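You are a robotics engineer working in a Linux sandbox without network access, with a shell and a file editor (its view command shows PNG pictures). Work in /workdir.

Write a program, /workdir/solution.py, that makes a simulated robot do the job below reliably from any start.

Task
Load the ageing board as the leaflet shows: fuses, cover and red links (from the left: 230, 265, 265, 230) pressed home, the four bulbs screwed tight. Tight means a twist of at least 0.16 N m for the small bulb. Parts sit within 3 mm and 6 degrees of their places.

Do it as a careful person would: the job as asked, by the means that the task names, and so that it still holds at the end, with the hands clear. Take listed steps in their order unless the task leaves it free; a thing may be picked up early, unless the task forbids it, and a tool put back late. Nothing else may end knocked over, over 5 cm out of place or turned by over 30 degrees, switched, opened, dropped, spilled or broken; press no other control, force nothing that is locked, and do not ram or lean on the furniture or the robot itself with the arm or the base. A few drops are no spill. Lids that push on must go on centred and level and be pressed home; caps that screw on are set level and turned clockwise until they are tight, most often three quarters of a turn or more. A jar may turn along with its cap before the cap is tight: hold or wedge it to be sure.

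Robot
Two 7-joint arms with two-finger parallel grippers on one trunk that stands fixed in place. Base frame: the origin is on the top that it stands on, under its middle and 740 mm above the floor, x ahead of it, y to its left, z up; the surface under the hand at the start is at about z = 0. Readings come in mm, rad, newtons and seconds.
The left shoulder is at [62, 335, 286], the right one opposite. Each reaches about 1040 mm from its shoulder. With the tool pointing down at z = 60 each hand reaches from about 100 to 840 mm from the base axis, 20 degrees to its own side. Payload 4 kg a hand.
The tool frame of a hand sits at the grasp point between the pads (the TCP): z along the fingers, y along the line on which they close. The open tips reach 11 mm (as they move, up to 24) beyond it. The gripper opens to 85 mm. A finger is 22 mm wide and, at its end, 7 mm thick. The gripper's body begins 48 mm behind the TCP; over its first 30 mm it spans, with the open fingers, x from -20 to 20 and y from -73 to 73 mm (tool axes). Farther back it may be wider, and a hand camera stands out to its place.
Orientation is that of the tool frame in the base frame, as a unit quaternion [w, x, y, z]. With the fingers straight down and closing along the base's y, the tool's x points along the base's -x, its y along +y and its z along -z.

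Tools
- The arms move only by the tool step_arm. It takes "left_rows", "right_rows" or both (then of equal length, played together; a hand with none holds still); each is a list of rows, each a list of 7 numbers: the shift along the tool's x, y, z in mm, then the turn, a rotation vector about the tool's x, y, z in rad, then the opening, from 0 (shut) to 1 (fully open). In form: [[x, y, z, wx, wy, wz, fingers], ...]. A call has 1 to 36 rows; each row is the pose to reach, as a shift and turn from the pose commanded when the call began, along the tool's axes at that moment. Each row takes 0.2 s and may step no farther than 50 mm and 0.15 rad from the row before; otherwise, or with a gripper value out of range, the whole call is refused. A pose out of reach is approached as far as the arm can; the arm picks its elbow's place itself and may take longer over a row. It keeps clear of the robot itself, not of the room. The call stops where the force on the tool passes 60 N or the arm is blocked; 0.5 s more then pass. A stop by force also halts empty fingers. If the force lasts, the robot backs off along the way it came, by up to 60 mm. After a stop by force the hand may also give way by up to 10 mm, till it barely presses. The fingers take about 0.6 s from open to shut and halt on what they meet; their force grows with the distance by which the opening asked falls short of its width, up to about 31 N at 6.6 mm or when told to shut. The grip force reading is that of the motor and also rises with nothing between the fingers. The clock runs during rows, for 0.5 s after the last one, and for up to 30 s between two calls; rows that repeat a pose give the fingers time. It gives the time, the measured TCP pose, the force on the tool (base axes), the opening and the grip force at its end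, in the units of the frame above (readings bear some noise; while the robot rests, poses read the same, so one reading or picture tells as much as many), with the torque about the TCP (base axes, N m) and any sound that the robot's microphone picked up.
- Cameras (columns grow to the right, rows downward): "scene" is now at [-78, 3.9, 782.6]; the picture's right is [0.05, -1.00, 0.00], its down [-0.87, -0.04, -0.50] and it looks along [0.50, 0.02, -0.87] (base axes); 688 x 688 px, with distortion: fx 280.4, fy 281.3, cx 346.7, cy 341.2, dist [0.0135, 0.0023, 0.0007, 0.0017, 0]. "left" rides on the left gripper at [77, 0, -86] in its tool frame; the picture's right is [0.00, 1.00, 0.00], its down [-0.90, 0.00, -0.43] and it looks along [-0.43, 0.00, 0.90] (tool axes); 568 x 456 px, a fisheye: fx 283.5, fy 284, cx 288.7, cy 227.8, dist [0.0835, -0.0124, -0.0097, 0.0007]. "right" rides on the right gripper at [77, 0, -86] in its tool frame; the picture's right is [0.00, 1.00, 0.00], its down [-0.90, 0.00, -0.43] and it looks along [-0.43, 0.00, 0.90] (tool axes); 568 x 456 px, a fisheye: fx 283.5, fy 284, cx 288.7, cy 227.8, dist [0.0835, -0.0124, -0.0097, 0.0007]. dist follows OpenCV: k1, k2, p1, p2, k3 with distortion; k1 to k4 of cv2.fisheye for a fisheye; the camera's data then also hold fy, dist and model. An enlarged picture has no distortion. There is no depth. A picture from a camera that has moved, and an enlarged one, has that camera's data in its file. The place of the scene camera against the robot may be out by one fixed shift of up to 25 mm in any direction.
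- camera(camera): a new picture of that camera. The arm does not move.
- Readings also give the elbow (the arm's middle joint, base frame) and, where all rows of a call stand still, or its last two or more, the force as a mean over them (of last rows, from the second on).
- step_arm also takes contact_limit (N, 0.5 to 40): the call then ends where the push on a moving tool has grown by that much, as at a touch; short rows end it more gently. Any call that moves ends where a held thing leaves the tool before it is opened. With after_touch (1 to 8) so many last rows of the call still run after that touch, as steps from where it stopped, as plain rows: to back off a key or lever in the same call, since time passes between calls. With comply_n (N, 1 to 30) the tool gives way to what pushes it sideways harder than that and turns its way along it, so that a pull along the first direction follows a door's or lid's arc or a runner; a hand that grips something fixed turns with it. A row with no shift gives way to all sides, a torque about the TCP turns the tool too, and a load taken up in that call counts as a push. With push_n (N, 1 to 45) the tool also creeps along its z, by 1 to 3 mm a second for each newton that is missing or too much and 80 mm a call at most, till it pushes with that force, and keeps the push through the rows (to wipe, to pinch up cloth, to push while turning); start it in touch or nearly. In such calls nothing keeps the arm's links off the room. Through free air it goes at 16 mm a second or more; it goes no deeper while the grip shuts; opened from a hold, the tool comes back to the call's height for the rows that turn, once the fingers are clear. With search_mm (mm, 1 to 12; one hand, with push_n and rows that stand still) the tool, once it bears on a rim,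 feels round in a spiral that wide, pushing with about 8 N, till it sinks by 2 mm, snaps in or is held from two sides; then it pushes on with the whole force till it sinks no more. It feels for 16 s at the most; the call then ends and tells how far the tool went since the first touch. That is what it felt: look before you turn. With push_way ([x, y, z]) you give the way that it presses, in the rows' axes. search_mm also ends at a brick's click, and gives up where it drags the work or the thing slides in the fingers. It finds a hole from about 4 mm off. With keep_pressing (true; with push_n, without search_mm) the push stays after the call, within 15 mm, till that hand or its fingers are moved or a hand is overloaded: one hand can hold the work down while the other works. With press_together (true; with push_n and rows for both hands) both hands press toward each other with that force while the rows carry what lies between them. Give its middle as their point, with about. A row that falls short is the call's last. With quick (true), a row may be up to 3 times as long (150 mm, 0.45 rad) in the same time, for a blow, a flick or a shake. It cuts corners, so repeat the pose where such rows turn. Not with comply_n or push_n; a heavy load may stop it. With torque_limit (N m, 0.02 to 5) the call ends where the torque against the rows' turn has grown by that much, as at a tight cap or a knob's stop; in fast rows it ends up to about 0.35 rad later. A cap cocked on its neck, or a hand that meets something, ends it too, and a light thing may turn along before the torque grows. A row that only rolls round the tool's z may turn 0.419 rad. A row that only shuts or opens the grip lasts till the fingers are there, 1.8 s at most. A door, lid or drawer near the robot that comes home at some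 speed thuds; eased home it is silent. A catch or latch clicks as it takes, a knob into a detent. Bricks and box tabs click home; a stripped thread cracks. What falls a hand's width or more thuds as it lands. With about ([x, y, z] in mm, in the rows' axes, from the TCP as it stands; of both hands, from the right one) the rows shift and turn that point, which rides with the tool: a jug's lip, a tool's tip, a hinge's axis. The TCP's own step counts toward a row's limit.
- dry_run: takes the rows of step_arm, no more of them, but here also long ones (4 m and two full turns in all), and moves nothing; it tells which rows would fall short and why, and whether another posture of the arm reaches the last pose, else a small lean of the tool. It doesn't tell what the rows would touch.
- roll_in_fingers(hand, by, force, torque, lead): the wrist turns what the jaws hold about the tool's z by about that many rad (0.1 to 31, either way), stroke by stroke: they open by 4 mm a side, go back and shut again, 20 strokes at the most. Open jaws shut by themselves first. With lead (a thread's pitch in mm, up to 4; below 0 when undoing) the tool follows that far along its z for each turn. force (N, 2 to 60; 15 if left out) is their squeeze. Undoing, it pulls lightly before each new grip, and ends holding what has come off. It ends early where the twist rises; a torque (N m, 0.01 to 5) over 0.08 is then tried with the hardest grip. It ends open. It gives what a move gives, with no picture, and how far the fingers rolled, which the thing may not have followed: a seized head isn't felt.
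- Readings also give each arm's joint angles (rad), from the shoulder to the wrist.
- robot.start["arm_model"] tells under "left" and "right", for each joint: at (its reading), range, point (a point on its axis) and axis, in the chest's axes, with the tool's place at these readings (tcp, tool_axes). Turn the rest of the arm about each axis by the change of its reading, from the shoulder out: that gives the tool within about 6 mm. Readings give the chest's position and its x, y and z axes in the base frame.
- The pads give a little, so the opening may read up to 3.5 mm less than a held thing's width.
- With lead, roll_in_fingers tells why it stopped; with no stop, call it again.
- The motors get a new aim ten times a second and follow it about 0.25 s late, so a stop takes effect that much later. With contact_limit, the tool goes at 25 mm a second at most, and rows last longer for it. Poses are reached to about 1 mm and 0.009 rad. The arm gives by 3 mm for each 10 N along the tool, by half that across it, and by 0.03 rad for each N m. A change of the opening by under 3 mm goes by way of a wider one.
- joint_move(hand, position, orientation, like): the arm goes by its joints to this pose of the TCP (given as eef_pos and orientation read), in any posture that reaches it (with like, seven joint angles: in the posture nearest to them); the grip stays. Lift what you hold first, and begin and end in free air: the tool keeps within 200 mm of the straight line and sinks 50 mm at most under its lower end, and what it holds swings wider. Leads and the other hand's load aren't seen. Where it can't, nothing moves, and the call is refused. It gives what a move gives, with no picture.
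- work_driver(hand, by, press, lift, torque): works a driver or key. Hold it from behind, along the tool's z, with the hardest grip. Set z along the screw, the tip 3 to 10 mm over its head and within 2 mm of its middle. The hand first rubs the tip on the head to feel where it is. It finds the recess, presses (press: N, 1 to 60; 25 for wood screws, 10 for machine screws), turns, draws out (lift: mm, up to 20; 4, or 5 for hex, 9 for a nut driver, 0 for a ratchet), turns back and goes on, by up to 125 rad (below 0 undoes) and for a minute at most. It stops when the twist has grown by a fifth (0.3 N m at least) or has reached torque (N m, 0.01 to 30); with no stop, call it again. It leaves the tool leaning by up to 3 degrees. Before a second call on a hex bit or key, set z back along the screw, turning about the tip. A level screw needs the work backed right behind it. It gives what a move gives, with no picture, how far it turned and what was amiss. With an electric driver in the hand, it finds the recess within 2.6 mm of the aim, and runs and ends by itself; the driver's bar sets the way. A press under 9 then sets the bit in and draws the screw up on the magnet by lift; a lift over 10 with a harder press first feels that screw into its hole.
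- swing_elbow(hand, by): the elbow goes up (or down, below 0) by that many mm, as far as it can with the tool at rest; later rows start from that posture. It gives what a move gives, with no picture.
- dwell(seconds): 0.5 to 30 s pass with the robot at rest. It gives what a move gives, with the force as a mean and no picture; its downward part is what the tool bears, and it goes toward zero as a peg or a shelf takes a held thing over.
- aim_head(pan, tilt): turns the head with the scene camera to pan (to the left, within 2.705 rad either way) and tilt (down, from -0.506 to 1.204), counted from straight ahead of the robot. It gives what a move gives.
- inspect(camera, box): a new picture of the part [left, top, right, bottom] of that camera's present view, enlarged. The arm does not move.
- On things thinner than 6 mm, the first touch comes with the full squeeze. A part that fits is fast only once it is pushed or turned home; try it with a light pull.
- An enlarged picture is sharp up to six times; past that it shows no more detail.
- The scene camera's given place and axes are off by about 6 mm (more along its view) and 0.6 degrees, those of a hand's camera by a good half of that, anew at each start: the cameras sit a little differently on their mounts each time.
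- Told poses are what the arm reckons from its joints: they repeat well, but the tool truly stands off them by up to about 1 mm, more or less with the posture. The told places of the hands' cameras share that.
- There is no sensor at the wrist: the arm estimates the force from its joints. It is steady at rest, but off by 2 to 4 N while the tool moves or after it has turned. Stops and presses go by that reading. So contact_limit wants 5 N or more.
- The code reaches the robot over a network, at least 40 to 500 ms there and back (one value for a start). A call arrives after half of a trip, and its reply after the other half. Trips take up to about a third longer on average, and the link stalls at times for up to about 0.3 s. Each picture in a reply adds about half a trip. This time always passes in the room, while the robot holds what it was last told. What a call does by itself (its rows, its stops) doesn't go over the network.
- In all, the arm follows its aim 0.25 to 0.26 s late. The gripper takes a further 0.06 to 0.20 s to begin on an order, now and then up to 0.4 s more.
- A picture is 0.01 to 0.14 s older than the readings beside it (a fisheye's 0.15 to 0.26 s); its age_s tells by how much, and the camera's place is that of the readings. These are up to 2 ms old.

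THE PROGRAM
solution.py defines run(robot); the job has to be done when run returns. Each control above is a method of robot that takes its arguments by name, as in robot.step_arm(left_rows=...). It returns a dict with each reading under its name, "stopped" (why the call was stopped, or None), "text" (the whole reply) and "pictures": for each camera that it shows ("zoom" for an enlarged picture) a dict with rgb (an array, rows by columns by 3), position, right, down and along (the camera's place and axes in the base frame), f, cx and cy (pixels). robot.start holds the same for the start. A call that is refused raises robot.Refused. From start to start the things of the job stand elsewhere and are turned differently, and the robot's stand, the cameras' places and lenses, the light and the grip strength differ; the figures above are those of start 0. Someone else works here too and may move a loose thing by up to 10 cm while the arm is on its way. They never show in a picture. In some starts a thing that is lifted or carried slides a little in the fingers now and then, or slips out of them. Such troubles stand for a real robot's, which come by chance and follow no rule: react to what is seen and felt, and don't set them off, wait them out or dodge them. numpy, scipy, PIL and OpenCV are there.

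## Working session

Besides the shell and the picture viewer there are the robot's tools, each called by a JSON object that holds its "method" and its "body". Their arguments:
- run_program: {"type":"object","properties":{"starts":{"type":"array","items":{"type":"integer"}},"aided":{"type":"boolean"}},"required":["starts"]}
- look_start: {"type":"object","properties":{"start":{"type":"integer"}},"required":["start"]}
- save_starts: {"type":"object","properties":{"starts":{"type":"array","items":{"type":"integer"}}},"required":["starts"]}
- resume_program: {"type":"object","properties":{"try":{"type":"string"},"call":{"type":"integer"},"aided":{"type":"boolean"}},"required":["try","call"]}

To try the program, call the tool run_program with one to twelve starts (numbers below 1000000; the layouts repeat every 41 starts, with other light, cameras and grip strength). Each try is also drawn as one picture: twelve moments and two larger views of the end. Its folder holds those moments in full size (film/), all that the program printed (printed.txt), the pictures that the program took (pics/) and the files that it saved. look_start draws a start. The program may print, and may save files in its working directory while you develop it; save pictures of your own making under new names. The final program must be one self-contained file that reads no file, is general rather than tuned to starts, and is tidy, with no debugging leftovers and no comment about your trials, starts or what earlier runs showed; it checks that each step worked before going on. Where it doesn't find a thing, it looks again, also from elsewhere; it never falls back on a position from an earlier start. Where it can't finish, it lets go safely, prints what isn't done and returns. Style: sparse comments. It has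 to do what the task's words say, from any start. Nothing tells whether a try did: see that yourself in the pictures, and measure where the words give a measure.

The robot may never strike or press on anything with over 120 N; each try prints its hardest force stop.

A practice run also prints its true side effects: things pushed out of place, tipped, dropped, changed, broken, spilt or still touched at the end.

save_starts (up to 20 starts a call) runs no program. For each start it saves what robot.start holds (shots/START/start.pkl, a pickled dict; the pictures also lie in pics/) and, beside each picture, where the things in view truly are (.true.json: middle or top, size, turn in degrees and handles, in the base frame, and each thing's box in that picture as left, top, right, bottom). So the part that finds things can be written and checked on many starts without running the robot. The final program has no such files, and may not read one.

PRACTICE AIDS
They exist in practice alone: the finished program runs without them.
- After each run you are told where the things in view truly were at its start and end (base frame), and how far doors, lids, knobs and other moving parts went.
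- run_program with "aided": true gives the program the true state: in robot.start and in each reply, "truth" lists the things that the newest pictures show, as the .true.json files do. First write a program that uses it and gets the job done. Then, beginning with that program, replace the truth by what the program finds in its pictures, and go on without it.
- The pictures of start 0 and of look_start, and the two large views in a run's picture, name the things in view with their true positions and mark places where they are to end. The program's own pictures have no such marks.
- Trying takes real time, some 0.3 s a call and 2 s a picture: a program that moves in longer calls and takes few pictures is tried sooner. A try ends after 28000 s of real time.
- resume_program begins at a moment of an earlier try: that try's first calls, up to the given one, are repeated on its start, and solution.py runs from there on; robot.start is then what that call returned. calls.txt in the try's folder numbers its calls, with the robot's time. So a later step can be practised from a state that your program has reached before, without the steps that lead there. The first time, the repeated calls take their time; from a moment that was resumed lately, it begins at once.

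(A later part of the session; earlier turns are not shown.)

```bash
cd /workdir && cat src/f_arm.py src/g_bench.py
```

```text
# ---------------------------------------------------------------- arms

UPPER_ARM, FOREARM, WRIST = 420.8, 314.3, 309.5
WIDE = 85.3
GIVE = 0.4  # mm by which the arm yields to a newton


def cheapest(costs, extra, limit=240, batch=16, patience=np.inf):
    """Index and amount of the lowest costs + extra(indices), with as few calls of extra as may be."""
    order, best, since = np.argsort(costs)[:limit], (None, np.inf), np.inf
    for first in range(0, len(order), batch):
        some = order[first:first + batch]
        some = some[costs[some] < best[1]]
        if not len(some) or first > since + patience:
            break
        totals = costs[some] + extra(some)
        if totals.min() < best[1]:
            best, since = (some[totals.argmin()], totals.min()), first
    return best


def angle_between(A, B):
    return np.arccos(np.clip(((A[..., :3, :3] * B[..., :3, :3]).sum((-1, -2)) - 1) / 2, -1, 1))


@functools.lru_cache(None)
def hand_skin(gap):
    """Points on the hand, and the room that each is to keep."""
    groups = [(skin(pads(gap), 4.5), 0), (skin(knuckles(gap), 9), 1), (skin(HAND, 24), 5)]
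    return np.vstack([points for points, _ in groups]), np.concatenate([[room] * len(points) for points, room in groups])


class Robot:
    """The robot's controls, with its latest readings and what it has heard."""

    def __init__(self, robot):
        self.robot, self.start, self.readings, self.heard = robot, robot.start, dict(robot.start), ""

    def call(self, control, **arguments):
        try:
            reply = getattr(self.robot, control)(**arguments)
        except self.robot.Refused as refusal:
            raise Setback(f"{control} was refused: {refusal}")
        self.readings.update(reply)
        self.heard += reply.get("heard") or ""
        return reply

    def picture(self, camera, wide=None, target=None, span=None):
        """A new picture: the whole view, or span mm around a target of the view wide."""
        if target is None:
            return self.call("camera", camera=camera)["pictures"][camera]
        half = int(np.clip(span / 2 / wide.grain(target), 50, 200))
        u, v = np.clip(wide.project(target), half, wide.size - half).astype(int).tolist()
        return self.call("inspect", camera=camera, box=[u - half, v - half, u + half, v + half])["pictures"]["zoom"]


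class Arm:
    def __init__(self, robot, name):
        self.robot, self.name, self.side = robot, name, 1 if name == "left" else -1
        joints = robot.start["arm_model"][name]["point"]
        self.shoulder = np.add(robot.start["chest position"], [*joints[0][:2], joints[1][2]])
        self.lens = robot.start["pictures"][name]
        self.mount, self.mount_error = inv(self.pose) @ told_pose(self.lens), np.zeros(6)
        self.calibrated, self.blue, self.opening, self.balks = False, 1, WIDE, []

    def reading(self, what):
        return self.robot.readings[f"{self.name}_{what}"]

    @property
    def pose(self):
        return frame(Rotation.from_quat(np.roll(self.reading("orientation"), -1)).as_matrix(), self.reading("eef_pos"))

    @property
    def gap(self):
        return self.reading("finger_gap")

    def polar(self, T):
        """Bearing and radius of the wrist about the base, height of the TCP, lean (two numbers) and spin."""
        wrist = pos(T) - WRIST * T[..., :3, 2] - self.shoulder
        bearing = np.arctan2(wrist[..., 1], wrist[..., 0])
        own = turn(Z, -bearing) @ T
        lean = swing(-Z, own[..., :3, 2])
        upright = inv(lean) @ own
        return np.stack([bearing, norm(wrist[..., :2]), pos(T)[..., 2], *turn_of(lean).T[:2],
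                         np.arctan2(upright[..., 1, 0], upright[..., 0, 0])], -1)

    def from_polar(self, c):
        bearing, radius, height, a, b, spin = np.asarray(c, float).T
        T = turn(Z, bearing) @ turn(np.stack([a, b, 0 * a], -1)) @ turn(Z, spin + np.pi) @ DOWN
        T[..., :3, 3] = self.shoulder + radius[..., None] * heading(bearing) + WRIST * T[..., :3, 2]
        T[..., 2, 3] = height
        return T

    @property
    def polar_now(self):
        c, roll = self.polar(self.pose), -self.side * self.reading("joint angles")[6]
        if abs(c[5]) > 2:
            c[5] = roll + wrap(c[5] - roll)
        return c

    def posture(self, T):
        """Elbow and wrist for tool poses, with the elbow high."""
        wrist = pos(T) - WRIST * T[..., :3, 2]
        way, span = unit(wrist - self.shoulder), norm(wrist - self.shoulder)[..., None]
        along = np.clip((UPPER_ARM ** 2 - FOREARM ** 2 + span ** 2) / (2 * span), 0, UPPER_ARM)
        return self.shoulder + along * way + np.sqrt(UPPER_ARM ** 2 - along ** 2) * unit(Z - way * way[..., 2:]), wrist

    def strain(self, T):
        """How awkward tool poses are for the arm; infinite out of reach."""
        elbow, wrist = self.posture(T)
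        bearing, _, _, a, b, spin = self.polar(T).T
        span, fore, tool = norm(wrist - self.shoulder), unit(wrist - elbow), T[..., :3, 2]
        bend = np.arccos(np.clip(dot(fore, tool), -1, 1))
        across = np.cross(Z, heading(bearing))
        hinge = np.cross(fore, tool)
        back = dot(hinge, across)
        hinge = hinge + 0.35 * across
        roll = np.arctan2(dot(hinge, T[..., :3, 0]), -dot(hinge, T[..., :3, 1]))
        roll = np.maximum(abs(spin), abs(roll))
        forward = dot(elbow - self.shoulder, heading(bearing)) / UPPER_ARM
        cost = (3 * ramp(span, 310, 255) + 2 * ramp(span, 640, 715) + 4 * ramp(roll, 1.2, 2.6) ** 2.5 + ramp(bend, 1.5, 1.9)
                + 3 * ramp(back, 0.35, 0.05) + 1.5 * np.hypot(a, b) + 2 * ramp(-self.side * bearing, 1.2, 2) + 3 * ramp(forward, 0.3, 0.03))
        cost = cost + barred((span < 255) | (span > 715) | (forward < 0.03) | (roll > 2.6) | (bend > 1.9) | (back < 0.05) | (abs(bearing) > 2.5))
        return cost + sum(5 * ((norm(pos(T) - pos(balk)) < 50) & (angle_between(T, balk) < 0.25)) for balk in self.balks)

    def effort(self, T):
        change = abs(self.polar(T) - self.polar_now)
        return np.maximum(change[..., 3:].sum(-1), norm(pos(T) - pos(self.pose)) / 330)

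    def column(self):
        x, y, z = self.shoulder
        return [post(x, y, 48, 0, z - 70), post(x, y, 72, z - 70, z + 50)]

    def limbs(self, T=None):
        elbow, T = (np.array(self.reading("elbow")), self.pose) if T is None else (self.posture(T)[0], T)
        return [rod(self.shoulder, elbow, 62), rod(elbow, apply(T, -WRIST * Z), 55), *placed(T, HAND),
                *placed(T @ inv(self.pose), self.fingers())]

    def fingers(self):
        gap = min(self.gap, WIDE)
        return placed(self.pose, pads(gap) + knuckles(gap) + HAND[:1])

    def room(self, T, gap, solids, load=(), far=25):
        """For tool poses, the least spare room between solids and the hand, its load or the forearm."""
        points, kept = hand_skin(round(gap))
        room = (distance(apply(T, points), solids, far + 8) - kept).min(-1)
        if len(load):
            room = np.minimum(room, distance(apply(T, load), solids, far).min(-1))
        return np.minimum(room, self.elbow_room(T, solids, far))

    def elbow_room(self, T, solids, far):
        return distance(np.linspace(*self.posture(T), 8, axis=-2), solids, far + 65).min(-1) - 65

    def rows(self, poses):
        steps = inv(self.pose) @ poses
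        return np.c_[pos(steps), turn_of(steps), np.full(len(steps), min(self.opening / WIDE, 1))].tolist()

    def send(self, rows, **options):
        reply = self.robot.call("step_arm", **{f"{self.name}_rows": rows}, **options)
        if "left the tool" in (reply["stopped"] or ""):
            raise Setback("it slipped out of the fingers")
        return reply

    def follow(self, poses, **options):
        """Moves through close-set poses, with a soft start and end. Gives the last reply."""
        length = np.r_[0, np.cumsum(np.maximum(norm(np.diff(pos(poses), axis=0)) / 44, angle_between(poses[1:], poses[:-1]) / 0.135))]
        count = int(length[-1]) + 3
        pace = np.minimum(1, np.minimum(np.arange(count) + 1, count - np.arange(count)) / 3 + 0.01)
        left = poses[np.minimum(np.searchsorted(length, np.cumsum(pace) / pace.sum() * length[-1]), len(poses) - 1)]
        left[-1] = poses[-1]
        while True:
            count = min(36, (np.maximum.accumulate(angle_between(left, self.pose)) < 2.7).sum())
            reply = self.send(self.rows(left[:count]), **options)
            short = norm(pos(left[count - 1]) - pos(self.pose)) > 10 or angle_between(left[count - 1], self.pose) > 0.06
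            if short and not reply["stopped"] and "out of reach" in reply["text"]:
                self.balks.append(poses[-1])
                raise Setback("the arm fell short")
            left = left[count - 1:]
            if reply["stopped"] or len(left) == 1:
                return reply

    def glide(self, goal, **options):
        """Moves in a straight line. Gives why it was stopped, if it was."""
        step, share = inv(self.pose) @ goal, np.linspace(0, 1, 400)[:, None]
        return self.follow(self.pose @ shift(share * pos(step)) @ turn(share * turn_of(step)), **options)["stopped"]

    def settle(self, goal, exact=None):
        """Corrects the pose till it is close to the goal, and closer still along the direction exact."""
        for _ in range(2 if exact is None else 7):
            off = pos(goal) - pos(self.pose)
            if norm(off) < 0.9 and angle_between(goal, self.pose) < 0.015 and (exact is None or abs(dot(off, exact)) < 0.35):
                return
            self.glide(goal)

    def ease(self, goal, force):
        """Moves gently till it touches. Gives how far from the goal that was."""
        for limit in (force, force + 3):
            if norm(pos(goal) - pos(self.pose)) > 1.5 and not self.glide(goal, contact_limit=limit):
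                break
        return norm(pos(goal) - pos(self.pose))

    def travel(self, goal, solids, load=()):
        """Moves round the base to a goal, on the lowest way that clears the solids."""
        if self.twisted:
            self.untwist()
        start, end, ways = self.polar_now, self.polar(goal), []
        heights = 0, 110, 150, 190, 240, 300, 360, 420, 480
        for height, step, radius, upright, swerve in itertools.product(heights, (0, 150, 500), (0, 340, 450), (False, True), (0, 0.7)):
            corners = np.array([start, start, start, end, end, end])
            corners[1:5, 2] = np.maximum(corners[1:5, 2], np.minimum(height, [step, height, height, step]))
            corners[2:4, 0] += np.clip((end[0] - start[0]) / 2, -swerve, swerve) * np.array([1, -1])
            if radius:
                corners[2:4, 1] = radius
            if upright:
                corners[2:4, 3:5] = 0
            ways.append(corners)

        def poses(corners, count):
            return self.from_polar(np.linspace(corners[:-1], corners[1:], count, axis=1).reshape(-1, 6))

        def crowding(indices):
            way = poses(ways[indices[0]], 60)
            gone = np.r_[0, np.cumsum(norm(np.diff(pos(way), axis=0)) + 120 * angle_between(way[1:], way[:-1]))]
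            some = np.unique(gone // 18, return_index=True)[1]
            wanted = np.minimum(20, np.minimum(ends[0] + 0.25 * gone, ends[1] + 0.25 * (gone[-1] - gone)) - 3)
            return np.array([60 * max((wanted[some] - self.room(way[some], self.gap, solids, load)).max(), 0)])

        ends = self.room(np.array([self.pose, goal]), self.gap, solids, load)
        lengths = norm(np.diff(ways, axis=1) * [400, 1, 1, 300, 300, 300]).sum(1)
        lengths += 60 * np.minimum(self.strain(self.from_polar(np.vstack(ways))), 25).reshape(-1, 6).sum(1)
        if norm((pos(goal) - pos(self.pose))[:2]) > 100:  # stay over things that may have been moved
            lengths += 3 * np.maximum(150 - np.array(ways)[:, 1:5, 2], 0).sum(1)
        index, cost = cheapest(lengths, crowding, len(ways), 1)
        if cost - lengths[index] > 60 * 20:
            self.balks.append(goal)
            raise Setback("there is no clear way")
        stopped = self.follow(poses(ways[index], 1500))["stopped"]
        if stopped:
            self.balks.append(goal)
            raise Setback(stopped)
        if self.sag > 50:
            self.robot.call("swing_elbow", hand=self.name, by=float(self.sag))

    @property
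    def sag(self):
        return self.posture(self.pose)[0][2] - self.reading("elbow")[2]

    @property
    def twisted(self):
        joints = self.reading("joint angles")
        return self.sag > 90 or joints[1] < -0.05 or max(abs(joints[2]), abs(joints[4])) > 2 or joints[5] < -0.2

    def untwist(self):
        """Rises and returns by the joints to the posture with a high elbow."""
        with contextlib.suppress(Setback):
            self.glide(above(self.pose, max(370 - pos(self.pose)[2], 0)))
        bearing = self.side * float(np.clip(self.side * self.polar(self.pose)[0], -0.3, 2))
        rest = self.from_polar([bearing, 400, 400, 0, 0, 0])
        self.robot.call("joint_move", hand=self.name, position=pos(rest).tolist(), like=[-self.side * bearing, 0.3, 0, 1.3, 0, 1.5, 0],
                        orientation=np.roll(Rotation.from_matrix(rest[:3, :3]).as_quat(), 1).tolist())

    def grip(self, opening):
        if opening != self.opening:
            self.opening, bearing = opening, np.clip(self.reading("contact_force")[2] - 3, 0, 30)
            self.send(self.rows(above(self.pose, GIVE * bearing)[None]))

    def press(self, force, **options):
        """Pushes straight down with a force."""
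        way = (-self.pose[2, :3]).tolist()
        return self.send(self.rows(self.pose[None]) * 8, push_n=force, push_way=way, **options)

    def camera(self, tool, error=None):
        return tool @ self.mount @ twist(self.mount_error if error is None else error)

    def look(self, target=None, span=None):
        time.sleep(0.5)  # pictures lag behind the readings
        picture = self.robot.picture(self.name, View(self.lens, self.camera(self.pose), []), target, span)
        tool = frame((told_pose(picture) @ inv(self.mount))[:3, :3], pos(self.pose))
        return View(picture, self.camera(tool), self.fingers(), self.blue, tool)


# ---------------------------------------------------------------- the bench

LEANS = np.vstack([np.eye(4)[None], *[turn(compass(8), a * DEG) for a in (15, 30, 45)]])
POSTURES = (LEANS[:, None] @ turn(Z, np.arange(16) * np.pi / 8) @ DOWN).reshape(-1, 4, 4)
SIGHTS = unit([[a, b, 1] for a in (0, -0.22, -0.45) for b in (-0.4, 0, 0.4)])


class Bench:
    """What is known of the bench, and the looking that finds it out."""

    def __init__(self, robot):
        self.robot = robot
        self.arms = [Arm(robot, "left"), Arm(robot, "right")]
        self.active, self.rig, self.leaflet = self.arms[1], None, None
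        self.scene_error, self.scene_blue = np.eye(4), 1
        self.loose, self.seated, self.unseen, self.ghosts = [], [], [], []

    def fixtures(self):
        solids = [*MAST, *self.arms[0].column(), *self.arms[1].column()]
        for pose, shape in ((self.rig, RIG + SURROUNDS), (self.leaflet, LEAFLET)):
            if pose is not None:
                solids.extend(placed(pose, shape))
        return solids + [s for part in self.seated for s in part.solids]

    def solids(self, arm=None, but=None):
        parts = [s for part in self.loose if part is not but for s in part.solids]
        return self.fixtures() + parts + (self.other(arm).limbs() if arm else [])

    def vacant(self, kind):
        taken = [apply(inv(self.rig), pos(part.pose)) for part in self.seated if part.kind is kind]
        return [seat for seat in kind.seats if all(norm(seat - other) > 15 for other in taken)]

    def other(self, arm):
        return self.arms[arm is self.arms[0]]

    def rest(self, arm):
        rests = arm.from_polar([[bearing * arm.side, 450, 370, 0, 0, 0] for bearing in np.linspace(0.3, 2.1, 19)])
        if self.rig is not None:
            rests = rests[np.minimum.accumulate(distance(pos(rests), placed(self.rig, SIDE_WALL), 200)) > 150]
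        return rests[-1]

    def park(self, arm):
        if norm(pos(self.rest(arm)) - pos(arm.pose)) > 60:
            arm.travel(self.rest(arm), self.solids(arm))

    def obstacles(self, arm, but):
        """The solids that an arm has to mind once the other is parked."""
        other = self.other(arm)
        return self.solids(but=but) + other.limbs(self.rest(other))

    def take_turn(self, arm):
        """Clears the bench for one arm, and makes its camera fit to measure with."""
        self.park(self.other(arm))
        self.active = arm
        if not arm.calibrated:
            self.calibrate(arm)

    def scene(self, target=None, span=None):
        lens = self.robot.start["pictures"]["scene"]
        picture = self.robot.picture("scene", View(lens, self.scene_error @ told_pose(lens), []), target, span)
        return View(picture, self.scene_error @ told_pose(picture), [s for arm in self.arms for s in arm.limbs()], self.scene_blue)

    def viewpoint(self, arm, target, away, solids, earlier=(), slant=0.38, spin=None):
        """The best tool pose from which the camera sees a target, from another side than in the earlier views."""
        sights = rotate(POSTURES, SIGHTS)
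        places = target - away * sights - rotate(POSTURES, pos(arm.mount))[:, None]
        poses, sights = frame(POSTURES[:, None, :3, :3], places).reshape(-1, 4, 4), sights.reshape(-1, 3)
        ring = target + 12 * compass(8) + 3 * Z

        def hindrance(some):
            room = arm.room(poses[some], WIDE, solids)
            return barred(room < 8) + ramp(room, 25, 8) + [8 * hidden(ring, target - away * sights[k], solids).mean() for k in some]

        costs = arm.strain(poses) + 0.5 * arm.effort(poses) + 4 * abs(norm(sights[:, :2]) - slant)
        costs += sum(12 * np.maximum(0.72 - norm(sights - unit(target - view.eye)), 0) for view in earlier)
        if spin is not None:
            costs += 6 * abs(arm.polar(poses)[:, 5] - spin)
        index, _ = cheapest(costs, hindrance, limit=640)
        if index is None:
            raise Setback("the camera cannot be brought there")
        return poses[index]

    def calibrate(self, arm):
        """Finds the rig's pose and the camera's true place on the hand from three views."""
        spots = apply(self.rig, [[0, y, 45] for y in (-200, -100, 0, 60)])
        target = spots[(abs(norm(spots - arm.shoulder) - 520) + [150, 50, 0, 20]).argmin()]
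        views, rigs = [], []
        for spin in (-1.4, 0, 1.4):
            solids = self.solids(arm) + [*placed(self.rig, box(-300, 300, -500, 600, 0, 95))]
            arm.travel(self.viewpoint(arm, target, 250, solids, views, spin=spin * arm.side), solids)
            view = arm.look(target, 300)
            rig, agree = sight_rig(view, rigs[-1] if rigs else self.rig, self.fixtures()[:7])
            if agree > 0.4:
                views, rigs, self.rig = views + [view], rigs + [rig], level(rig)
        if len(views) < 2:
            raise Setback("the board is not seen by the hand's camera")
        self.rig, arm.mount_error = align(arm, views, rigs)
        arm.calibrated, arm.blue = True, np.median([white_balance([view], rig) for view, rig in zip(views, rigs)])

    def orient(self):
        """Finds the rig and the leaflet, and ties the scene camera to the arms."""
        self.arms[0].glide(above(self.arms[0].pose, 370 - pos(self.arms[0].pose)[2]))
        self.park(self.arms[0])
        wide = self.scene()
        for guess in rig_guesses(wide, self.fixtures())[:14]:
            view = self.scene(apply(guess, -80 * Y), 620)
            seen, agree = sight_rig(view, guess, self.fixtures())
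            if agree > 0.55:
                break
        else:
            raise Setback("the board is not seen")
        self.scene_blue = white_balance([view], seen)
        self.rig, self.leaflet = level(seen), find_leaflet(wide, seen, self.fixtures())[0]
        self.take_turn(min(self.arms, key=lambda arm: norm(apply(self.rig, -280 * Y) - arm.shoulder)))
        self.scene_error = self.rig @ inv(seen) @ self.scene_error
        self.leaflet = level(self.rig @ inv(seen) @ self.leaflet)

    def record(self, views, around=None):
        """Brings the list of loose parts up to date with views of one place. Gives the parts found."""
        def wanted(kind, view, point):
            foot = view.at_height(view.project(point), 0) if kind is Bulb else point
            if hidden(foot[None], view.eye, placed(self.leaflet, LEAFLET[:1]))[0]:
                return False
            on_bench = (abs(apply(inv(self.rig), point)[:2]) < [410, 600]).all()
            return on_bench and (around is None or norm((point - around)[:2]) < 140)

        def disproved(part):
            return any(ghost.kind is part.kind and distance(pos(part.pose), ghost.solids) < 5 for ghost in self.ghosts)

        found = [part for part in detect(views, self.fixtures(), wanted) if part.sure or not disproved(part)]
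        solids = self.fixtures() + [s for part in found for s in part.solids]
        for old in self.loose[:]:
            same = [part for part in found if part.kind is old.kind and distance(pos(old.pose), part.solids) < 3]
            if same and not same[0].sure and (old.sure or old.agree > same[0].agree):
                found.remove(same[0])
            elif same or any(filling(old.kind, old.pose, view, solids, old.kind is Bulb and paleness) < 0.15 for view in views):
                self.loose.remove(old)
        ranked = sorted(self.loose + found, key=lambda part: -part.agree - part.sure)
        self.loose = [part for kind in KINDS for rank, part in enumerate(p for p in ranked if p.kind is kind)
                      if rank < len(self.vacant(kind)) + (part.agree > 0.85)]
        return found

    def inspect(self, point, away, span, earlier=(), slant=0.38, but=None):
        """A view of a point from a hand, by the arm that is better placed."""
        first, second = sorted(self.arms, key=lambda arm: abs(norm((point - arm.shoulder)[:2]) - 430) - 130 * (arm is self.active))
        for arm in (first, second):
            try:
                pose = self.viewpoint(arm, point, away, self.obstacles(arm, but), earlier, slant)
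                break
            except Setback:
                if arm is second:
                    raise
        self.take_turn(arm)
        arm.travel(pose, self.solids(arm))
        arm.grip(WIDE)
        return arm.look(point, span)

    def examine(self, part):
        """Measures a part and its neighbours from two sides, or three where doubt is left."""
        point, views = pos(part.pose), []
        for slant in (0.38, 0.38, 0.2):
            views.append(self.inspect(point, 225, 250, views, slant, part))
            if len(views) > 1:
                self.loose = [other for other in self.loose if other is not part]
                found = [other for other in self.record(views, point) if other.kind is part.kind]
                part = min(found, key=lambda other: norm(pos(other.pose) - point), default=part)
                if part.sure and part.agree > 0.8:
                    return
        if part not in self.loose:
            self.ghosts.append(part)

    def survey(self):
        """Looks over the whole bench with the scene camera."""
        for arm in self.arms:
            self.park(arm)
        leaflet, agree = find_leaflet(self.scene(), self.rig, self.fixtures()[:7])
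        if agree[0] > 0.5:
            self.leaflet = level(leaflet)
        self.unseen = self.ground()
        for x, y in itertools.product((-110, 110), (-300, 20, 340)):
            self.sweep(self.scene(apply(self.rig, [x, y, 0]), 500))

    def ground(self):
        points = apply(self.rig, np.mgrid[-330:331:30, -510:481:30, 9:42:32].reshape(3, -1).T)
        free = distance(points, self.fixtures()).reshape(-1, 2) > 2
        return points[np.c_[free[:, 0], free[:, 1] & ~free[:, 0]].ravel()]

    def sweep(self, view):
        self.record([view])
        self.unseen = self.unseen[~view.sees(self.unseen, self.solids())]

    def hunt(self, enough, looks):
        """Looks with the hands' cameras where most is still unseen, till enough() holds."""
        for _ in range(looks):
            if enough():
                return
            if not len(self.unseen):
                self.unseen, self.ghosts = self.ground(), []
            spot = self.unseen[(ramp(norm(self.unseen[:, None] - self.unseen), 170, 60)).sum(1).argmax()]
            self.unseen = self.unseen[norm(self.unseen - spot) > 70]
            try:
                self.sweep(self.inspect(spot + 30 * Z, 290, 380, slant=0))
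            except Setback as why:
                print(f"could not look at {spot.round()}: {why}")
```

```bash
cd /workdir && cat src/h_plan.py
```

```text
# ---------------------------------------------------------------- choosing grips

STANDOFF = 36
SLACKS = 16, 10, 6, 4, 24  # by how much the fingers may be opened beyond a part's width
Move = collections.namedtuple("Move", "cost arm grip pick opening place")
# Poses to which a part may be brought, each with the cost of what is then still to be done.
Goals = collections.namedtuple("Goals", "poses onward")


def rough_costs(arm, poses, tools, widths, solids):
    """Cost of each tool pose at each pose of a part, judged by the arm's strain, the fingertips and a few balls."""
    tips = np.array([np.c_[x + 0 * widths, side * (widths / 2 + y), tip_reach(widths)]
                     for x in (-11, -4, 4, 11) for y in (1, 9) for side in (-1, 1)]).transpose(1, 0, 2)
    tools = pairs(poses, tools)
    costs, free = np.full(len(tools), np.inf), np.flatnonzero(tools[:, 2, 2] < -0.3)
    free = free[distance(apply(tools[free], tips[free % len(tips)]), solids, 2).min(1) > 0.6]
    for *middle, radius in HAND_BALLS:
        free = free[distance(apply(tools[free], middle), solids, radius + 7) > radius + 6]
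    if len(free):
        costs[free] = arm.strain(tools[free])
    free = np.flatnonzero(costs < np.inf)
    costs[free] += barred(arm.elbow_room(tools[free], solids, 9) < 8)
    return costs.reshape(len(poses), -1)


def crowding(arm, tool, width, solids, own=()):
    """Cost of what is near the hand at a grip and on its way there, and the opening to come with."""
    best = np.inf, width + 6
    if arm.room(tool[None], width, solids, far=1) < 0.4:
        return best
    way = np.array([above(tool, 32), tool, above(tool, 3), *(tool @ shift(-STANDOFF * k * Z) for k in (0.3, 0.6, 1))])
    strain, shut = arm.strain(way), arm.room(way[[0, 2]], width, solids, far=5).min()
    if np.isinf(strain).any():
        return best
    for slack in SLACKS if width else (0,):
        cost = 0.5 * (strain.max() - strain[1]) + 0.06 * abs(slack - 16) + barred(shut < 0.4)
        if cost + 3 * ramp(shut, 4, 0) < best[0]:
            room = arm.room(way[1:], width + slack, [*solids, *own], far=5)
            best = min(best, (cost + barred(room.min() < 0.4) + 3 * ramp(min(*room[1:], shut), 4, 0), width + slack))
    return best


def best_move(arm, part, picks, grips, least, goals, solids, patience):
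    """The cheapest way to take a part, seen as at any of the poses picks, to any of the goals.
    For each grip, least tells what placing costs at best."""
    def extra(some):
        pick, g = np.unravel_index(some[0], costs.shape)
        grip = grips[g]
        cost, opening = crowding(arm, picks[pick] @ grip.aim, grip.width, solids, part.solids)
        if cost < np.inf and g not in ends:
            rough = rough_costs(arm, places, grip.tool[None], grip.width[None], solids)[:, 0] + onward
            ends[g] = cheapest(rough, lambda k: crowding(arm, places[k[0]] @ grip.tool, grip.width, solids)[0], 20, 1)
        if cost == np.inf or ends[g][0] is None:
            return np.inf
        moves[some[0]] = grip, picks[pick], opening, places[ends[g][0]]
        return cost + ends[g][1] - least[g]

    (places, onward), ends, moves = goals, {}, {None: [None] * 4}
    costs = rough_costs(arm, picks, grips.aim, grips.width, solids) + grips.cost + least
    index, cost = cheapest(costs.ravel(), extra, 1500, 1, patience)
    return Move(cost, arm, *moves[index])


def seating_move(arm, part, goals, solids):
    grips = part.kind.grips
    least = (rough_costs(arm, goals.poses, grips.tool, grips.width, solids) + goals.onward[:, None]).min(0)
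    return best_move(arm, part, part.pose @ part.kind.twins, grips, least, goals, solids, 30)


def bred_grips(arm, part, face, landings, solids, random):
    """Grips on a face, bred to fit where the part lies and to let it down on a flat place.
    Landings are poses there with their costs. Gives the grips and what landing costs with each."""
    whole_pads = skin(pads(face.width), 4.5)
    tips = whole_pads[whole_pads[:, 2] > tip_reach(face.width) - 10]
    fingers = np.vstack([tips, skin(knuckles(face.width), 14)])
    sides, draws = np.sign(fingers) * Y, random.uniform(-1, 1, (1500, 11))
    for spread in (0.5, 0.4, 0.3, 0.25, 0.2, 0.15, 0.1, 0):
        hand = np.vstack([tips, skin(HAND, 50 if spread > 0.2 else 24)])
        kept = 5 * (np.arange(len(hand)) >= len(tips))
        grips = rough_grips(face, part.kind.twins, part.pose, draws)
        aims, landed = part.pose @ grips.aim, []
        for pose, cost in landings:
            tools = pose @ grips.tool
            lean, low = np.arccos(np.clip(-tools[:, 2, 2], -1, 1)), (apply(tools, hand)[..., 2] - kept).min(1)
            landed.append(cost + 1.5 * lean + 40 * ramp(lean, 1.2, 2.2) + 2 * np.maximum(1.5 - low, 0))
        slack = np.sort(SLACKS)[np.int32((draws[:, 10, None, None] + 1) * 0.499 * len(SLACKS))]
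        opened = apply(aims, fingers + sides * slack / 2 + Z * (tip_reach(face.width + slack) - tip_reach(face.width)))
        room = np.minimum((distance(apply(aims, hand), solids, 9) - kept).min(1), distance(opened, [*solids, *part.solids], 4).min(1))
        costs = grips.cost + np.minimum(arm.strain(aims), 25) + np.min(landed, 0) + 3 * ramp(room, 4, 0) + 3 * np.maximum(1.2 - room, 0)
        costs += 4 * np.maximum(-0.5 - distance(apply(grips.tool, whole_pads), part.kind.solids, 1).min(1), 0)
        best = np.argsort(costs)[:60]
        if costs[best[0]] > 25 + 60 * spread:
            break
        draws = np.resize(draws[best], (400, 11))
        draws[60:] = np.clip(draws[60:] + spread * random.normal(size=(340, 11)) * (random.random((340, 11)) < 0.4), -1, 1)
    turned = grips[best]
    turned.tool, turned.aim = turned.tool @ turn(Z, np.pi), turned.aim @ turn(Z, np.pi)
    return joined(grips[best], turned[:12]), np.min(landed, 0)[np.r_[best, best[:12]]]


@functools.lru_cache(None)
def floor_grips(kind, rest):
    """The grips that clear the mat on which a part rests."""
    def low(grip):
        points, kept = hand_skin(round(grip.width))
        return (apply(kind.rests[rest] @ grip.tool, points)[:, 2] - kept).min()

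    return kind.grips[[low(grip) > 0.8 for grip in kind.grips]]


def onward_costs(arm, kind, rest, stages, goals, solids):
    """What it costs an arm to seat a part from each of some poses on the mat."""
    def seating(some):
        costs = rough_costs(arm, goals.poses, some.tool, some.width, solids) + goals.onward[:, None] + some.cost
        tools, widths = pairs(goals.poses, some.tool), np.tile(some.width, len(goals.poses))
        index, cost = cheapest(costs.ravel(), lambda k: crowding(arm, tools[k[0]], widths[k[0]], solids)[0], 12, 1, patience=2)
        return some[[(index or 0) % len(some)]], cost

    grips, onward = floor_grips(kind, rest), np.full(len(stages), 20.0)
    slants = np.unique(grips.tool[:, :3, :3].round(2) + 0, axis=0, return_inverse=True)[1].ravel()
    for grip, cost in (seating(grips[slants == slant]) for slant in set(slants)):
        if cost < np.inf:
            costs = cost + rough_costs(arm, stages, grip.tool, grip.width, solids)[:, 0]
            for k in np.argsort(costs)[:min(25, (costs < 20).sum())]:
                tools = shift(pos(stages[k])) @ turns(Z, (-4, 4)) @ frame(stages[k, :3, :3]) @ grip.tool[0]
                onward[k] = min(onward[k], costs[k] + max(crowding(arm, tool, grip.width[0], solids)[0] for tool in tools))
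    return onward


def staging_move(arm, part, choices, solids, random):
    """The best move to a stage. Each choice gives the goals for one way of resting."""
    landings = [(shift(-pos(stages[0]) * [1, 1, 0]) @ stages[0], onward.min()) for stages, onward in choices]
    grips, least = zip(*(bred_grips(arm, part, face, landings, solids, random) for face in part.kind.faces))
    goals = Goals(*map(np.concatenate, zip(*choices)))
    return best_move(arm, part, part.pose[None], joined(*grips), np.concatenate(least), goals, solids, 150)


def pressing_tools(kind):
    """Poses, in a part's frame, at which the shut fingertips bear on its top."""
    leans = np.vstack([turns(axis, both_ways(0, 8, 16, 25, 35, 45)) for axis in (X, Y)])
    tools = pairs(turns(Z, range(0, 360, 90)) @ DOWN, leans)
    tips = np.array([[x, y, tip_reach(0)] for x in (-8, 8) for y in (-4, 4)])
    corners = rotate(tools, tips)
    lowest = corners[..., 2:] < corners[..., 2:].min(1, keepdims=True) + 0.1
    top = skin(kind.solids, 1)[:, 2].max()
    return shift(top * Z - (corners * lowest).sum(1) / lowest.sum(1)) @ tools
```

```bash
cd /workdir && cat src/i_job.py
```

```text
# ---------------------------------------------------------------- the job

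TIME_ALLOWED = 6000


class Job(Bench):
    def __init__(self, robot):
        super().__init__(robot)
        self.held, self.hold, self.troubles, self.random = None, None, [], np.random.default_rng(0)

    def stages(self, part, rest):
        """Poses on free parts of the mat at which a part may be put down."""
        things = [s for s in self.solids(but=part) if s[11] > 0]
        spots = apply(self.rig, np.mgrid[-270:271:60, -390:421:60, 0:1].reshape(3, -1).T)
        spots = spots[(distance(spots + Z, things) > 50) & (distance(spots + 150 * Z, things, 120) > 95)]
        poses = pairs(shift(spots), turns(Z, range(0, 360, 45))) @ part.kind.rests[rest]
        points = apply(poses, skin(part.kind.solids, 20))
        on_mat = distance(points * [1, 1, 0] - 25 * Z, placed(self.rig, BENCH)).max(1) < -20
        return poses[on_mat & (distance(points, things).min(1) > 25)]

    def openings(self, part, holders=()):
        """The goals at the vacant seats, and at those of some holders that are free."""
        kind, ways = part.kind, pairs(turns(Z, (0, 180)), part.kind.twins)
        places, costs = self.vacant(kind), [0] * len(self.vacant(kind))
        for holder in holders:
            if distance(apply(self.rig, holder), [s for other in self.loose for s in other.solids]) > 20:
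                places.append(holder)
                costs.append(2 + self.plan_seating(part, pose=self.rig @ shift(holder)).cost)
        return Goals(pairs(above(self.rig @ shift(places), kind.brought), ways), np.repeat(costs, len(ways)))

    def either_arm(self, choose, enough):
        """The better of the moves of both arms; the one at work is preferred."""
        first = choose(self.active)
        if first.cost < enough:
            return first
        second = choose(self.other(self.active))
        return second if second.cost < first.cost - 0.7 else first

    def plan_seating(self, part, holders=(), pose=None):
        goals, seen = self.openings(part, holders), part if pose is None else Part(part.kind, pose)
        return self.either_arm(lambda arm: seating_move(arm, seen, goals, self.obstacles(arm, part)), 1.5)

    def plan_staging(self, part):
        kind, goals, choices = part.kind, self.openings(part, part.kind.holders), []
        for rest in kind.steady:
            stages = self.stages(part, rest)
            if len(stages):
                way = norm(pos(stages) - pos(part.pose))
                costs = np.min([onward_costs(arm, kind, rest, stages, goals, self.obstacles(arm, part)) for arm in self.arms], 0)
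                costs += way / 400 + 3 * (way < 60) + 0.5 * self.random.random(len(way))
                best = np.argsort(costs)[:120]
                choices.append(Goals(pairs(stages[best], turns(Z, (0, 180))), np.repeat(costs[best], 2)))
        if not choices:
            return Move(np.inf, *[None] * 5)
        return self.either_arm(lambda arm: staging_move(arm, part, choices, self.obstacles(arm, part), self.random), 4)

    def sight_board(self, view, solids):
        """The rig's pose as a hand sees it from close by."""
        rig, agree = fit(RIG_OUTLINE, self.rig, [view], (3, 2, 1.2, 0.8), (2, 2, 0.3, 0.001, 0.001, 0.01), solids)
        if not agree[0] > 0.4:
            raise Setback("the board is not seen where it was")
        return rig

    def troubled(self, part):
        return sum(norm(pos(part.pose) - place) < 25 for place in self.troubles)

    def approach(self, part, move):
        """Brings the hand before a part and takes a last look at it. Gives the tool pose to go on to."""
        arm, kind, others = move.arm, part.kind, self.solids(but=part)
        self.take_turn(arm)
        arm.grip(move.opening)
        arm.travel(move.pick @ move.grip.aim @ shift(-STANDOFF * Z), self.solids(arm))
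        view = arm.look(pos(part.pose), 130)
        pose, agree = fit(kind.outline, part.pose, [view], (4, 2, 1), (2, 2, 0, 0, 0, 0.05), others)
        if not agree[0] > 0.55 or filling(kind, pose, view, others) < 0.5 or norm(pos(pose) - pos(part.pose)) > 6:
            if self.troubled(part) < 2:
                raise Setback("it is not where it was")
            pose = part.pose
        part.pose = pose @ inv(part.pose) @ move.pick
        return part.pose @ move.grip.aim

    def pick(self, part, move):
        arm, tool = move.arm, self.approach(part, move)
        arm.settle(tool @ shift(-(STANDOFF - 6) * Z))
        arm.balks.append(tool)
        if arm.ease(tool, 15) > 3:
            raise Setback("the fingers met something")
        arm.settle(tool)
        arm.grip(0)
        if not -1.5 < arm.gap - 0.98 * move.grip.width < 2.2 + 0.04 * move.grip.width:
            arm.grip(max(arm.gap + 4, move.opening))
            raise Setback("the grip is not right")
        self.loose.remove(part)
        self.held, self.hold = part, shift(pos(inv(arm.pose) @ tool) * [1, 0, 1]) @ inv(move.grip.tool)
        if arm.ease(above(arm.pose, 32), 30) > 10:
            raise Setback("it does not come free")
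        arm.balks.pop()

    def carry(self, arm, goal):
        load = skin(placed(self.hold, self.held.kind.solids), 7)
        arm.travel(goal @ inv(self.hold), self.solids(arm), load)

    def sight_hold(self, arm):
        """Measures how the part sits in the fingers. Gives the view."""
        kind, guess = self.held.kind, arm.pose @ self.hold
        view = arm.look(pos(guess) - 12 * Z, 190)
        x, drop, pitch = np.mgrid[-4:5, 0:13, -30:31:5].reshape(3, -1)
        places = pos(self.hold) + np.outer(x, X) - np.outer(drop, arm.pose[2, :3] * [1, 0, 1])
        slides = arm.pose @ shift(places) @ turns(Y, pitch) @ frame(self.hold[:3, :3])
        slid = slides[(likeness(kind.outline, slides, [view], 1) - 0.01 * norm(np.c_[2 * x, drop, pitch / 3])).argmax()]
        (pose, agree), (other, rival) = (fit(kind.outline, start, [view], (2.5, 1.5, 0.8), spread, self.solids(), arm.pose) for start, spread in
                                         ((guess, (1, 1, 0.15, 0.002, 0.004, 0.002)), (slid, (2, 1, 0.4, 0.01, 0.05, 0.01))))
        if rival[0] > agree[0] + 0.2:
            pose, agree = other, rival
        if arm.gap < 5 or not agree[0] > 0.4:
            raise Setback("it is not seen in the fingers")
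        self.hold = inv(arm.pose) @ pose
        # The pads centre the part, so what it seems to be off between them is the camera's error.
        error = shift(-pos(self.hold) * Y)
        arm.mount, self.hold = error @ arm.mount, error @ self.hold
        view.pose = arm.camera(view.tool)
        return view

    def release(self, arm):
        width = arm.gap
        arm.grip(min(crowding(arm, above(arm.pose, 3), width, self.solids())[1], width + 12))
        part, self.held = self.held, None
        part.pose, part.sure = arm.pose @ self.hold, False
        self.loose.append(part)
        arm.ease(arm.pose @ shift(-STANDOFF * Z), 30)

    def put_down(self, arm, pose):
        self.carry(arm, above(pose, 30))
        arm.ease(above(pose, -0.5) @ inv(self.hold), 7)
        self.release(arm)

    def set_in(self, arm, seat):
        """Sets the held part into its seat, given in the rig's frame, and lets go. Tells whether it snapped home."""
        kind = self.held.kind
        for _ in range(3):
            self.carry(arm, above(self.rig @ seat, kind.entry + 12))
            view = self.sight_hold(arm)
            rig = self.sight_board(view, self.solids() + [*placed(arm.pose @ self.hold, kind.solids)])
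            tool, self.robot.heard = rig @ above(seat, kind.lodge) @ inv(self.hold), ""
            arm.settle(above(tool, kind.entry - kind.lodge + 4))
            cramped = arm.room(np.array([above(tool, height) for height in range(1, 5)]), arm.gap, placed(rig, RIG)) < 0.6
            short = arm.ease(above(tool, 1 + cramped.sum()), 8)
            if kind is Fuse and short < 5:
                arm.settle(above(tool, max(pos(arm.pose)[2] - pos(tool)[2], 0.8)), rotate(rig, Y))
            if kind in (Cover, Link):
                arm.press(22, search_mm=3)
            short = pos(arm.pose)[2] - pos(tool)[2]
            if short < 6:
                self.release(arm)
                return "snap" in self.robot.heard and short < 1.2 and tool[2, 2] < -0.93
            arm.ease(above(arm.pose, max(kind.entry + 15 - kind.lodge - short, 10)), 30)
        raise Setback("it does not go in")

    def come_to(self, part, seat, tools, width):
        """Brings a hand near the best of some tool poses at a seat. Gives the arm and the seat's pose
        and the tool's as seen from there."""
        def best(arm):
            costs, others = arm.strain(poses) + 0.3 * arm.effort(poses) + 2 * (arm is not self.active), self.obstacles(arm, part)
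            return arm, *cheapest(costs, lambda some: crowding(arm, poses[some[0]], width, others)[0], batch=1)

        poses = self.rig @ seat @ tools
        arm, index, _ = min(map(best, self.arms), key=lambda choice: choice[2])
        if index is None:
            raise Setback("no hand can get at it")
        self.take_turn(arm)
        arm.grip(crowding(arm, poses[index], width, self.solids(but=part))[1])
        arm.travel(above(poses[index], STANDOFF if part.kind is Bulb else 24), self.solids(arm))
        pose = self.sight_board(arm.look(pos(part.pose), 190), self.solids()) @ seat
        return arm, pose, pose @ tools[index]

    def centre(self, fuse, seat):
        """Squares a fuse that lies on its clips between the end stops."""
        tools = pairs(Fuse.twins, neat_grips(Fuse.faces[0], [0], (0, 4, 8), [2.5]).tool)
        arm, _, tool = self.come_to(fuse, above(seat, Fuse.lodge), tools, 38)
        arm.ease(tool, 10)
        arm.settle(tool, tool[:3, 1])
        arm.grip(33)
        arm.grip(48)
        arm.ease(above(arm.pose, 26), 30)

    def press_home(self, part, seat):
        arm, pose, tool = self.come_to(part, seat, pressing_tools(part.kind), 0)
        arm.settle(above(tool, 14))
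        if arm.ease(above(tool, 6), 8) < 5:
            arm.press(26)
        proud = distance(apply(arm.pose, skin(pads(0), 1)), placed(pose, part.kind.solids)).min()
        arm.ease(above(arm.pose, 28), 30)
        if not -3 < proud < (2.5 if "snap" in self.robot.heard else 1.4):
            raise Setback("it does not go home")

    def screw(self, bulb, seat):
        tools = pairs(Bulb.twins, neat_grips(Bulb.faces[0], [0], [0], [13]).tool)
        arm, _, tool = self.come_to(bulb, above(seat, Bulb.lodge), tools, 45)
        arm.settle(above(tool, STANDOFF))
        if arm.ease(tool, 15) > 3:
            raise Setback("the fingers met something")
        arm.settle(tool)
        for _ in range(2):
            reply = self.robot.call("roll_in_fingers", hand=arm.name, by=25, force=20, torque=0.45, lead=3.6)
            tight = "torque asked" in (reply["stopped"] or "")
            if tight:
                break
        arm.opening, sunk = arm.gap, pos(tool)[2] - pos(arm.pose)[2]
        arm.ease(above(arm.pose, 48), 30)
        if not tight or sunk < 5:
            raise Setback("it does not screw in")

    def sits(self, part, seat, view):
        place = self.sight_board(view, self.solids()) @ seat
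        pose, agree = fit(part.kind.outline, place, [view], (4, 2, 1), (1, 1, 0.2, 0.005, 0.005, 0.05), self.solids(but=part))
        return agree[0] > 0.55 and norm(pos(pose) - pos(place)) < 2.2 and angle_between(pose, place) < 4 * DEG

    def confirm(self, part, seat):
        """Checks by sight that a part sits in its place."""
        part.pose = self.rig @ seat
        if not (self.sits(part, seat, self.active.look(pos(part.pose), 190)) or self.sits(part, seat, self.inspect(pos(part.pose), 200, 190))):
            raise Setback("it does not sit in its place")
        self.loose.remove(part)
        self.seated.append(part)

    def next_part(self, kind):
        def known():
            return [part for part in self.loose if part.kind is kind]

        def rank(part):
            on_board = distance(pos(part.pose) * [1, 1, 0], placed(self.rig, BOARD)) <= 0
            return self.troubled(part) // 2 - 2 * on_board, part.pose[2, 2] > 0.8, not part.sure, -part.agree

        for _ in range(8):
            if not known():
                self.survey()
                self.hunt(known, 16)
            if not known():
                break
            part = min(known(), key=rank)
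            if part.sure:
                return part
            self.examine(part)
        raise Setback("none is found")

    def seat_under(self, part):
        """The seat in which a part is lodged, if there is one."""
        pose = inv(self.rig) @ part.pose
        square = (part.kind is Bulb or abs(pose[1, 1]) > 0.96) and (part.kind is Fuse or pose[2, 2] > 0.96)
        for seat in self.vacant(part.kind):
            if square and norm((pos(pose) - seat)[:2]) < 7 and pos(pose)[2] - seat[2] < part.kind.lodge + 7:
                return shift(seat)

    def shift_aside(self, part, move):
        self.pick(part, move)
        self.put_down(move.arm, move.place)

    def make_room(self, part):
        """Moves the nearest neighbour away from a part that cannot be gripped."""
        near = [other for other in self.loose if other is not part and distance(pos(part.pose), other.solids, 99) < 70]
        other = min(near, key=lambda other: distance(pos(part.pose), other.solids, 99) + 20 * self.troubled(other), default=None)
        if other and not other.sure:
            return self.examine(other)
        if other:
            self.troubles.append(pos(other.pose))
            other.sure, move = False, self.plan_staging(other)
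            if move.cost < np.inf:
                return self.shift_aside(other, move)
        raise Setback("no hand can get at it")

    def load_one(self, kind):
        part = self.next_part(kind)
        seat, home, askew = self.seat_under(part), False, True
        self.troubles.append(pos(part.pose))
        part.sure, self.robot.heard = False, ""
        if seat is None or self.troubled(part) % 3 == 0:
            move = self.plan_seating(part)
            if move.cost > 5 and kind.holders:
                move = self.plan_seating(part, kind.holders)
            if move.cost > 7:
                aside = self.plan_staging(part)
                if aside.cost + 2 < move.cost:
                    return self.shift_aside(part, aside)
            if move.cost == np.inf:
                return self.make_room(part)
            way_in = above(inv(self.rig) @ move.place, -kind.brought)
            self.pick(part, move)
            seat, home, askew = shift(pos(way_in)), self.set_in(move.arm, way_in), move.grip.width < 38
            if any(norm(pos(seat) - holder) < 1 for holder in kind.holders):
                return
        if kind is Fuse and askew:
            with contextlib.suppress(Setback):
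                self.centre(part, seat)
        if not home:
            (self.screw if kind is Bulb else self.press_home)(part, seat)
        self.confirm(part, seat)

    def recover(self):
        """Leaves the working hand empty and clear after a setback."""
        arm = self.active
        try:
            arm.ease(above(arm.pose, np.clip(170 - pos(arm.pose)[2], 5, 40)), 30)
            if self.held and arm.gap > 5:
                self.put_down(arm, self.held.pose)
        except Setback:
            with contextlib.suppress(Setback):
                if self.held and arm.gap > 5:
                    arm.ease(above(arm.pose, -pos(arm.pose)[2]), 7)
            with contextlib.suppress(Setback):
                if self.held and arm.gap > 5:
                    self.release(arm)
        if self.held:
            self.held.pose = shift(apply(arm.pose, pos(self.hold)) * [1, 1, 0]) @ self.held.kind.rests[0]
            self.loose, self.held = self.loose + [self.held], None

    def work(self):
        self.orient()
        self.survey()
        self.hunt(lambda: all(sum(part.kind is kind for part in self.loose) >= len(kind.seats) for kind in KINDS), 6)
        for kind in KINDS:
            for attempt in itertools.count():
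                if not self.vacant(kind):
                    break
                if attempt == 12 + 4 * len(kind.seats) or self.robot.readings["time_s"] > TIME_ALLOWED:
                    return
                try:
                    self.load_one(kind)
                except Setback as why:
                    print(f"{kind.name}: {why}")
                    self.recover()


def run(robot):
    job = Job(Robot(robot))
    try:
        job.work()
        for arm in job.arms:
            job.park(arm)
    except Setback as why:
        print(f"stopped: {why}")
    left = [f"{len(job.vacant(kind))} x {kind.name}" for kind in KINDS if job.vacant(kind)]
    print("not done: " + ", ".join(left) if left else "the board is loaded")
```

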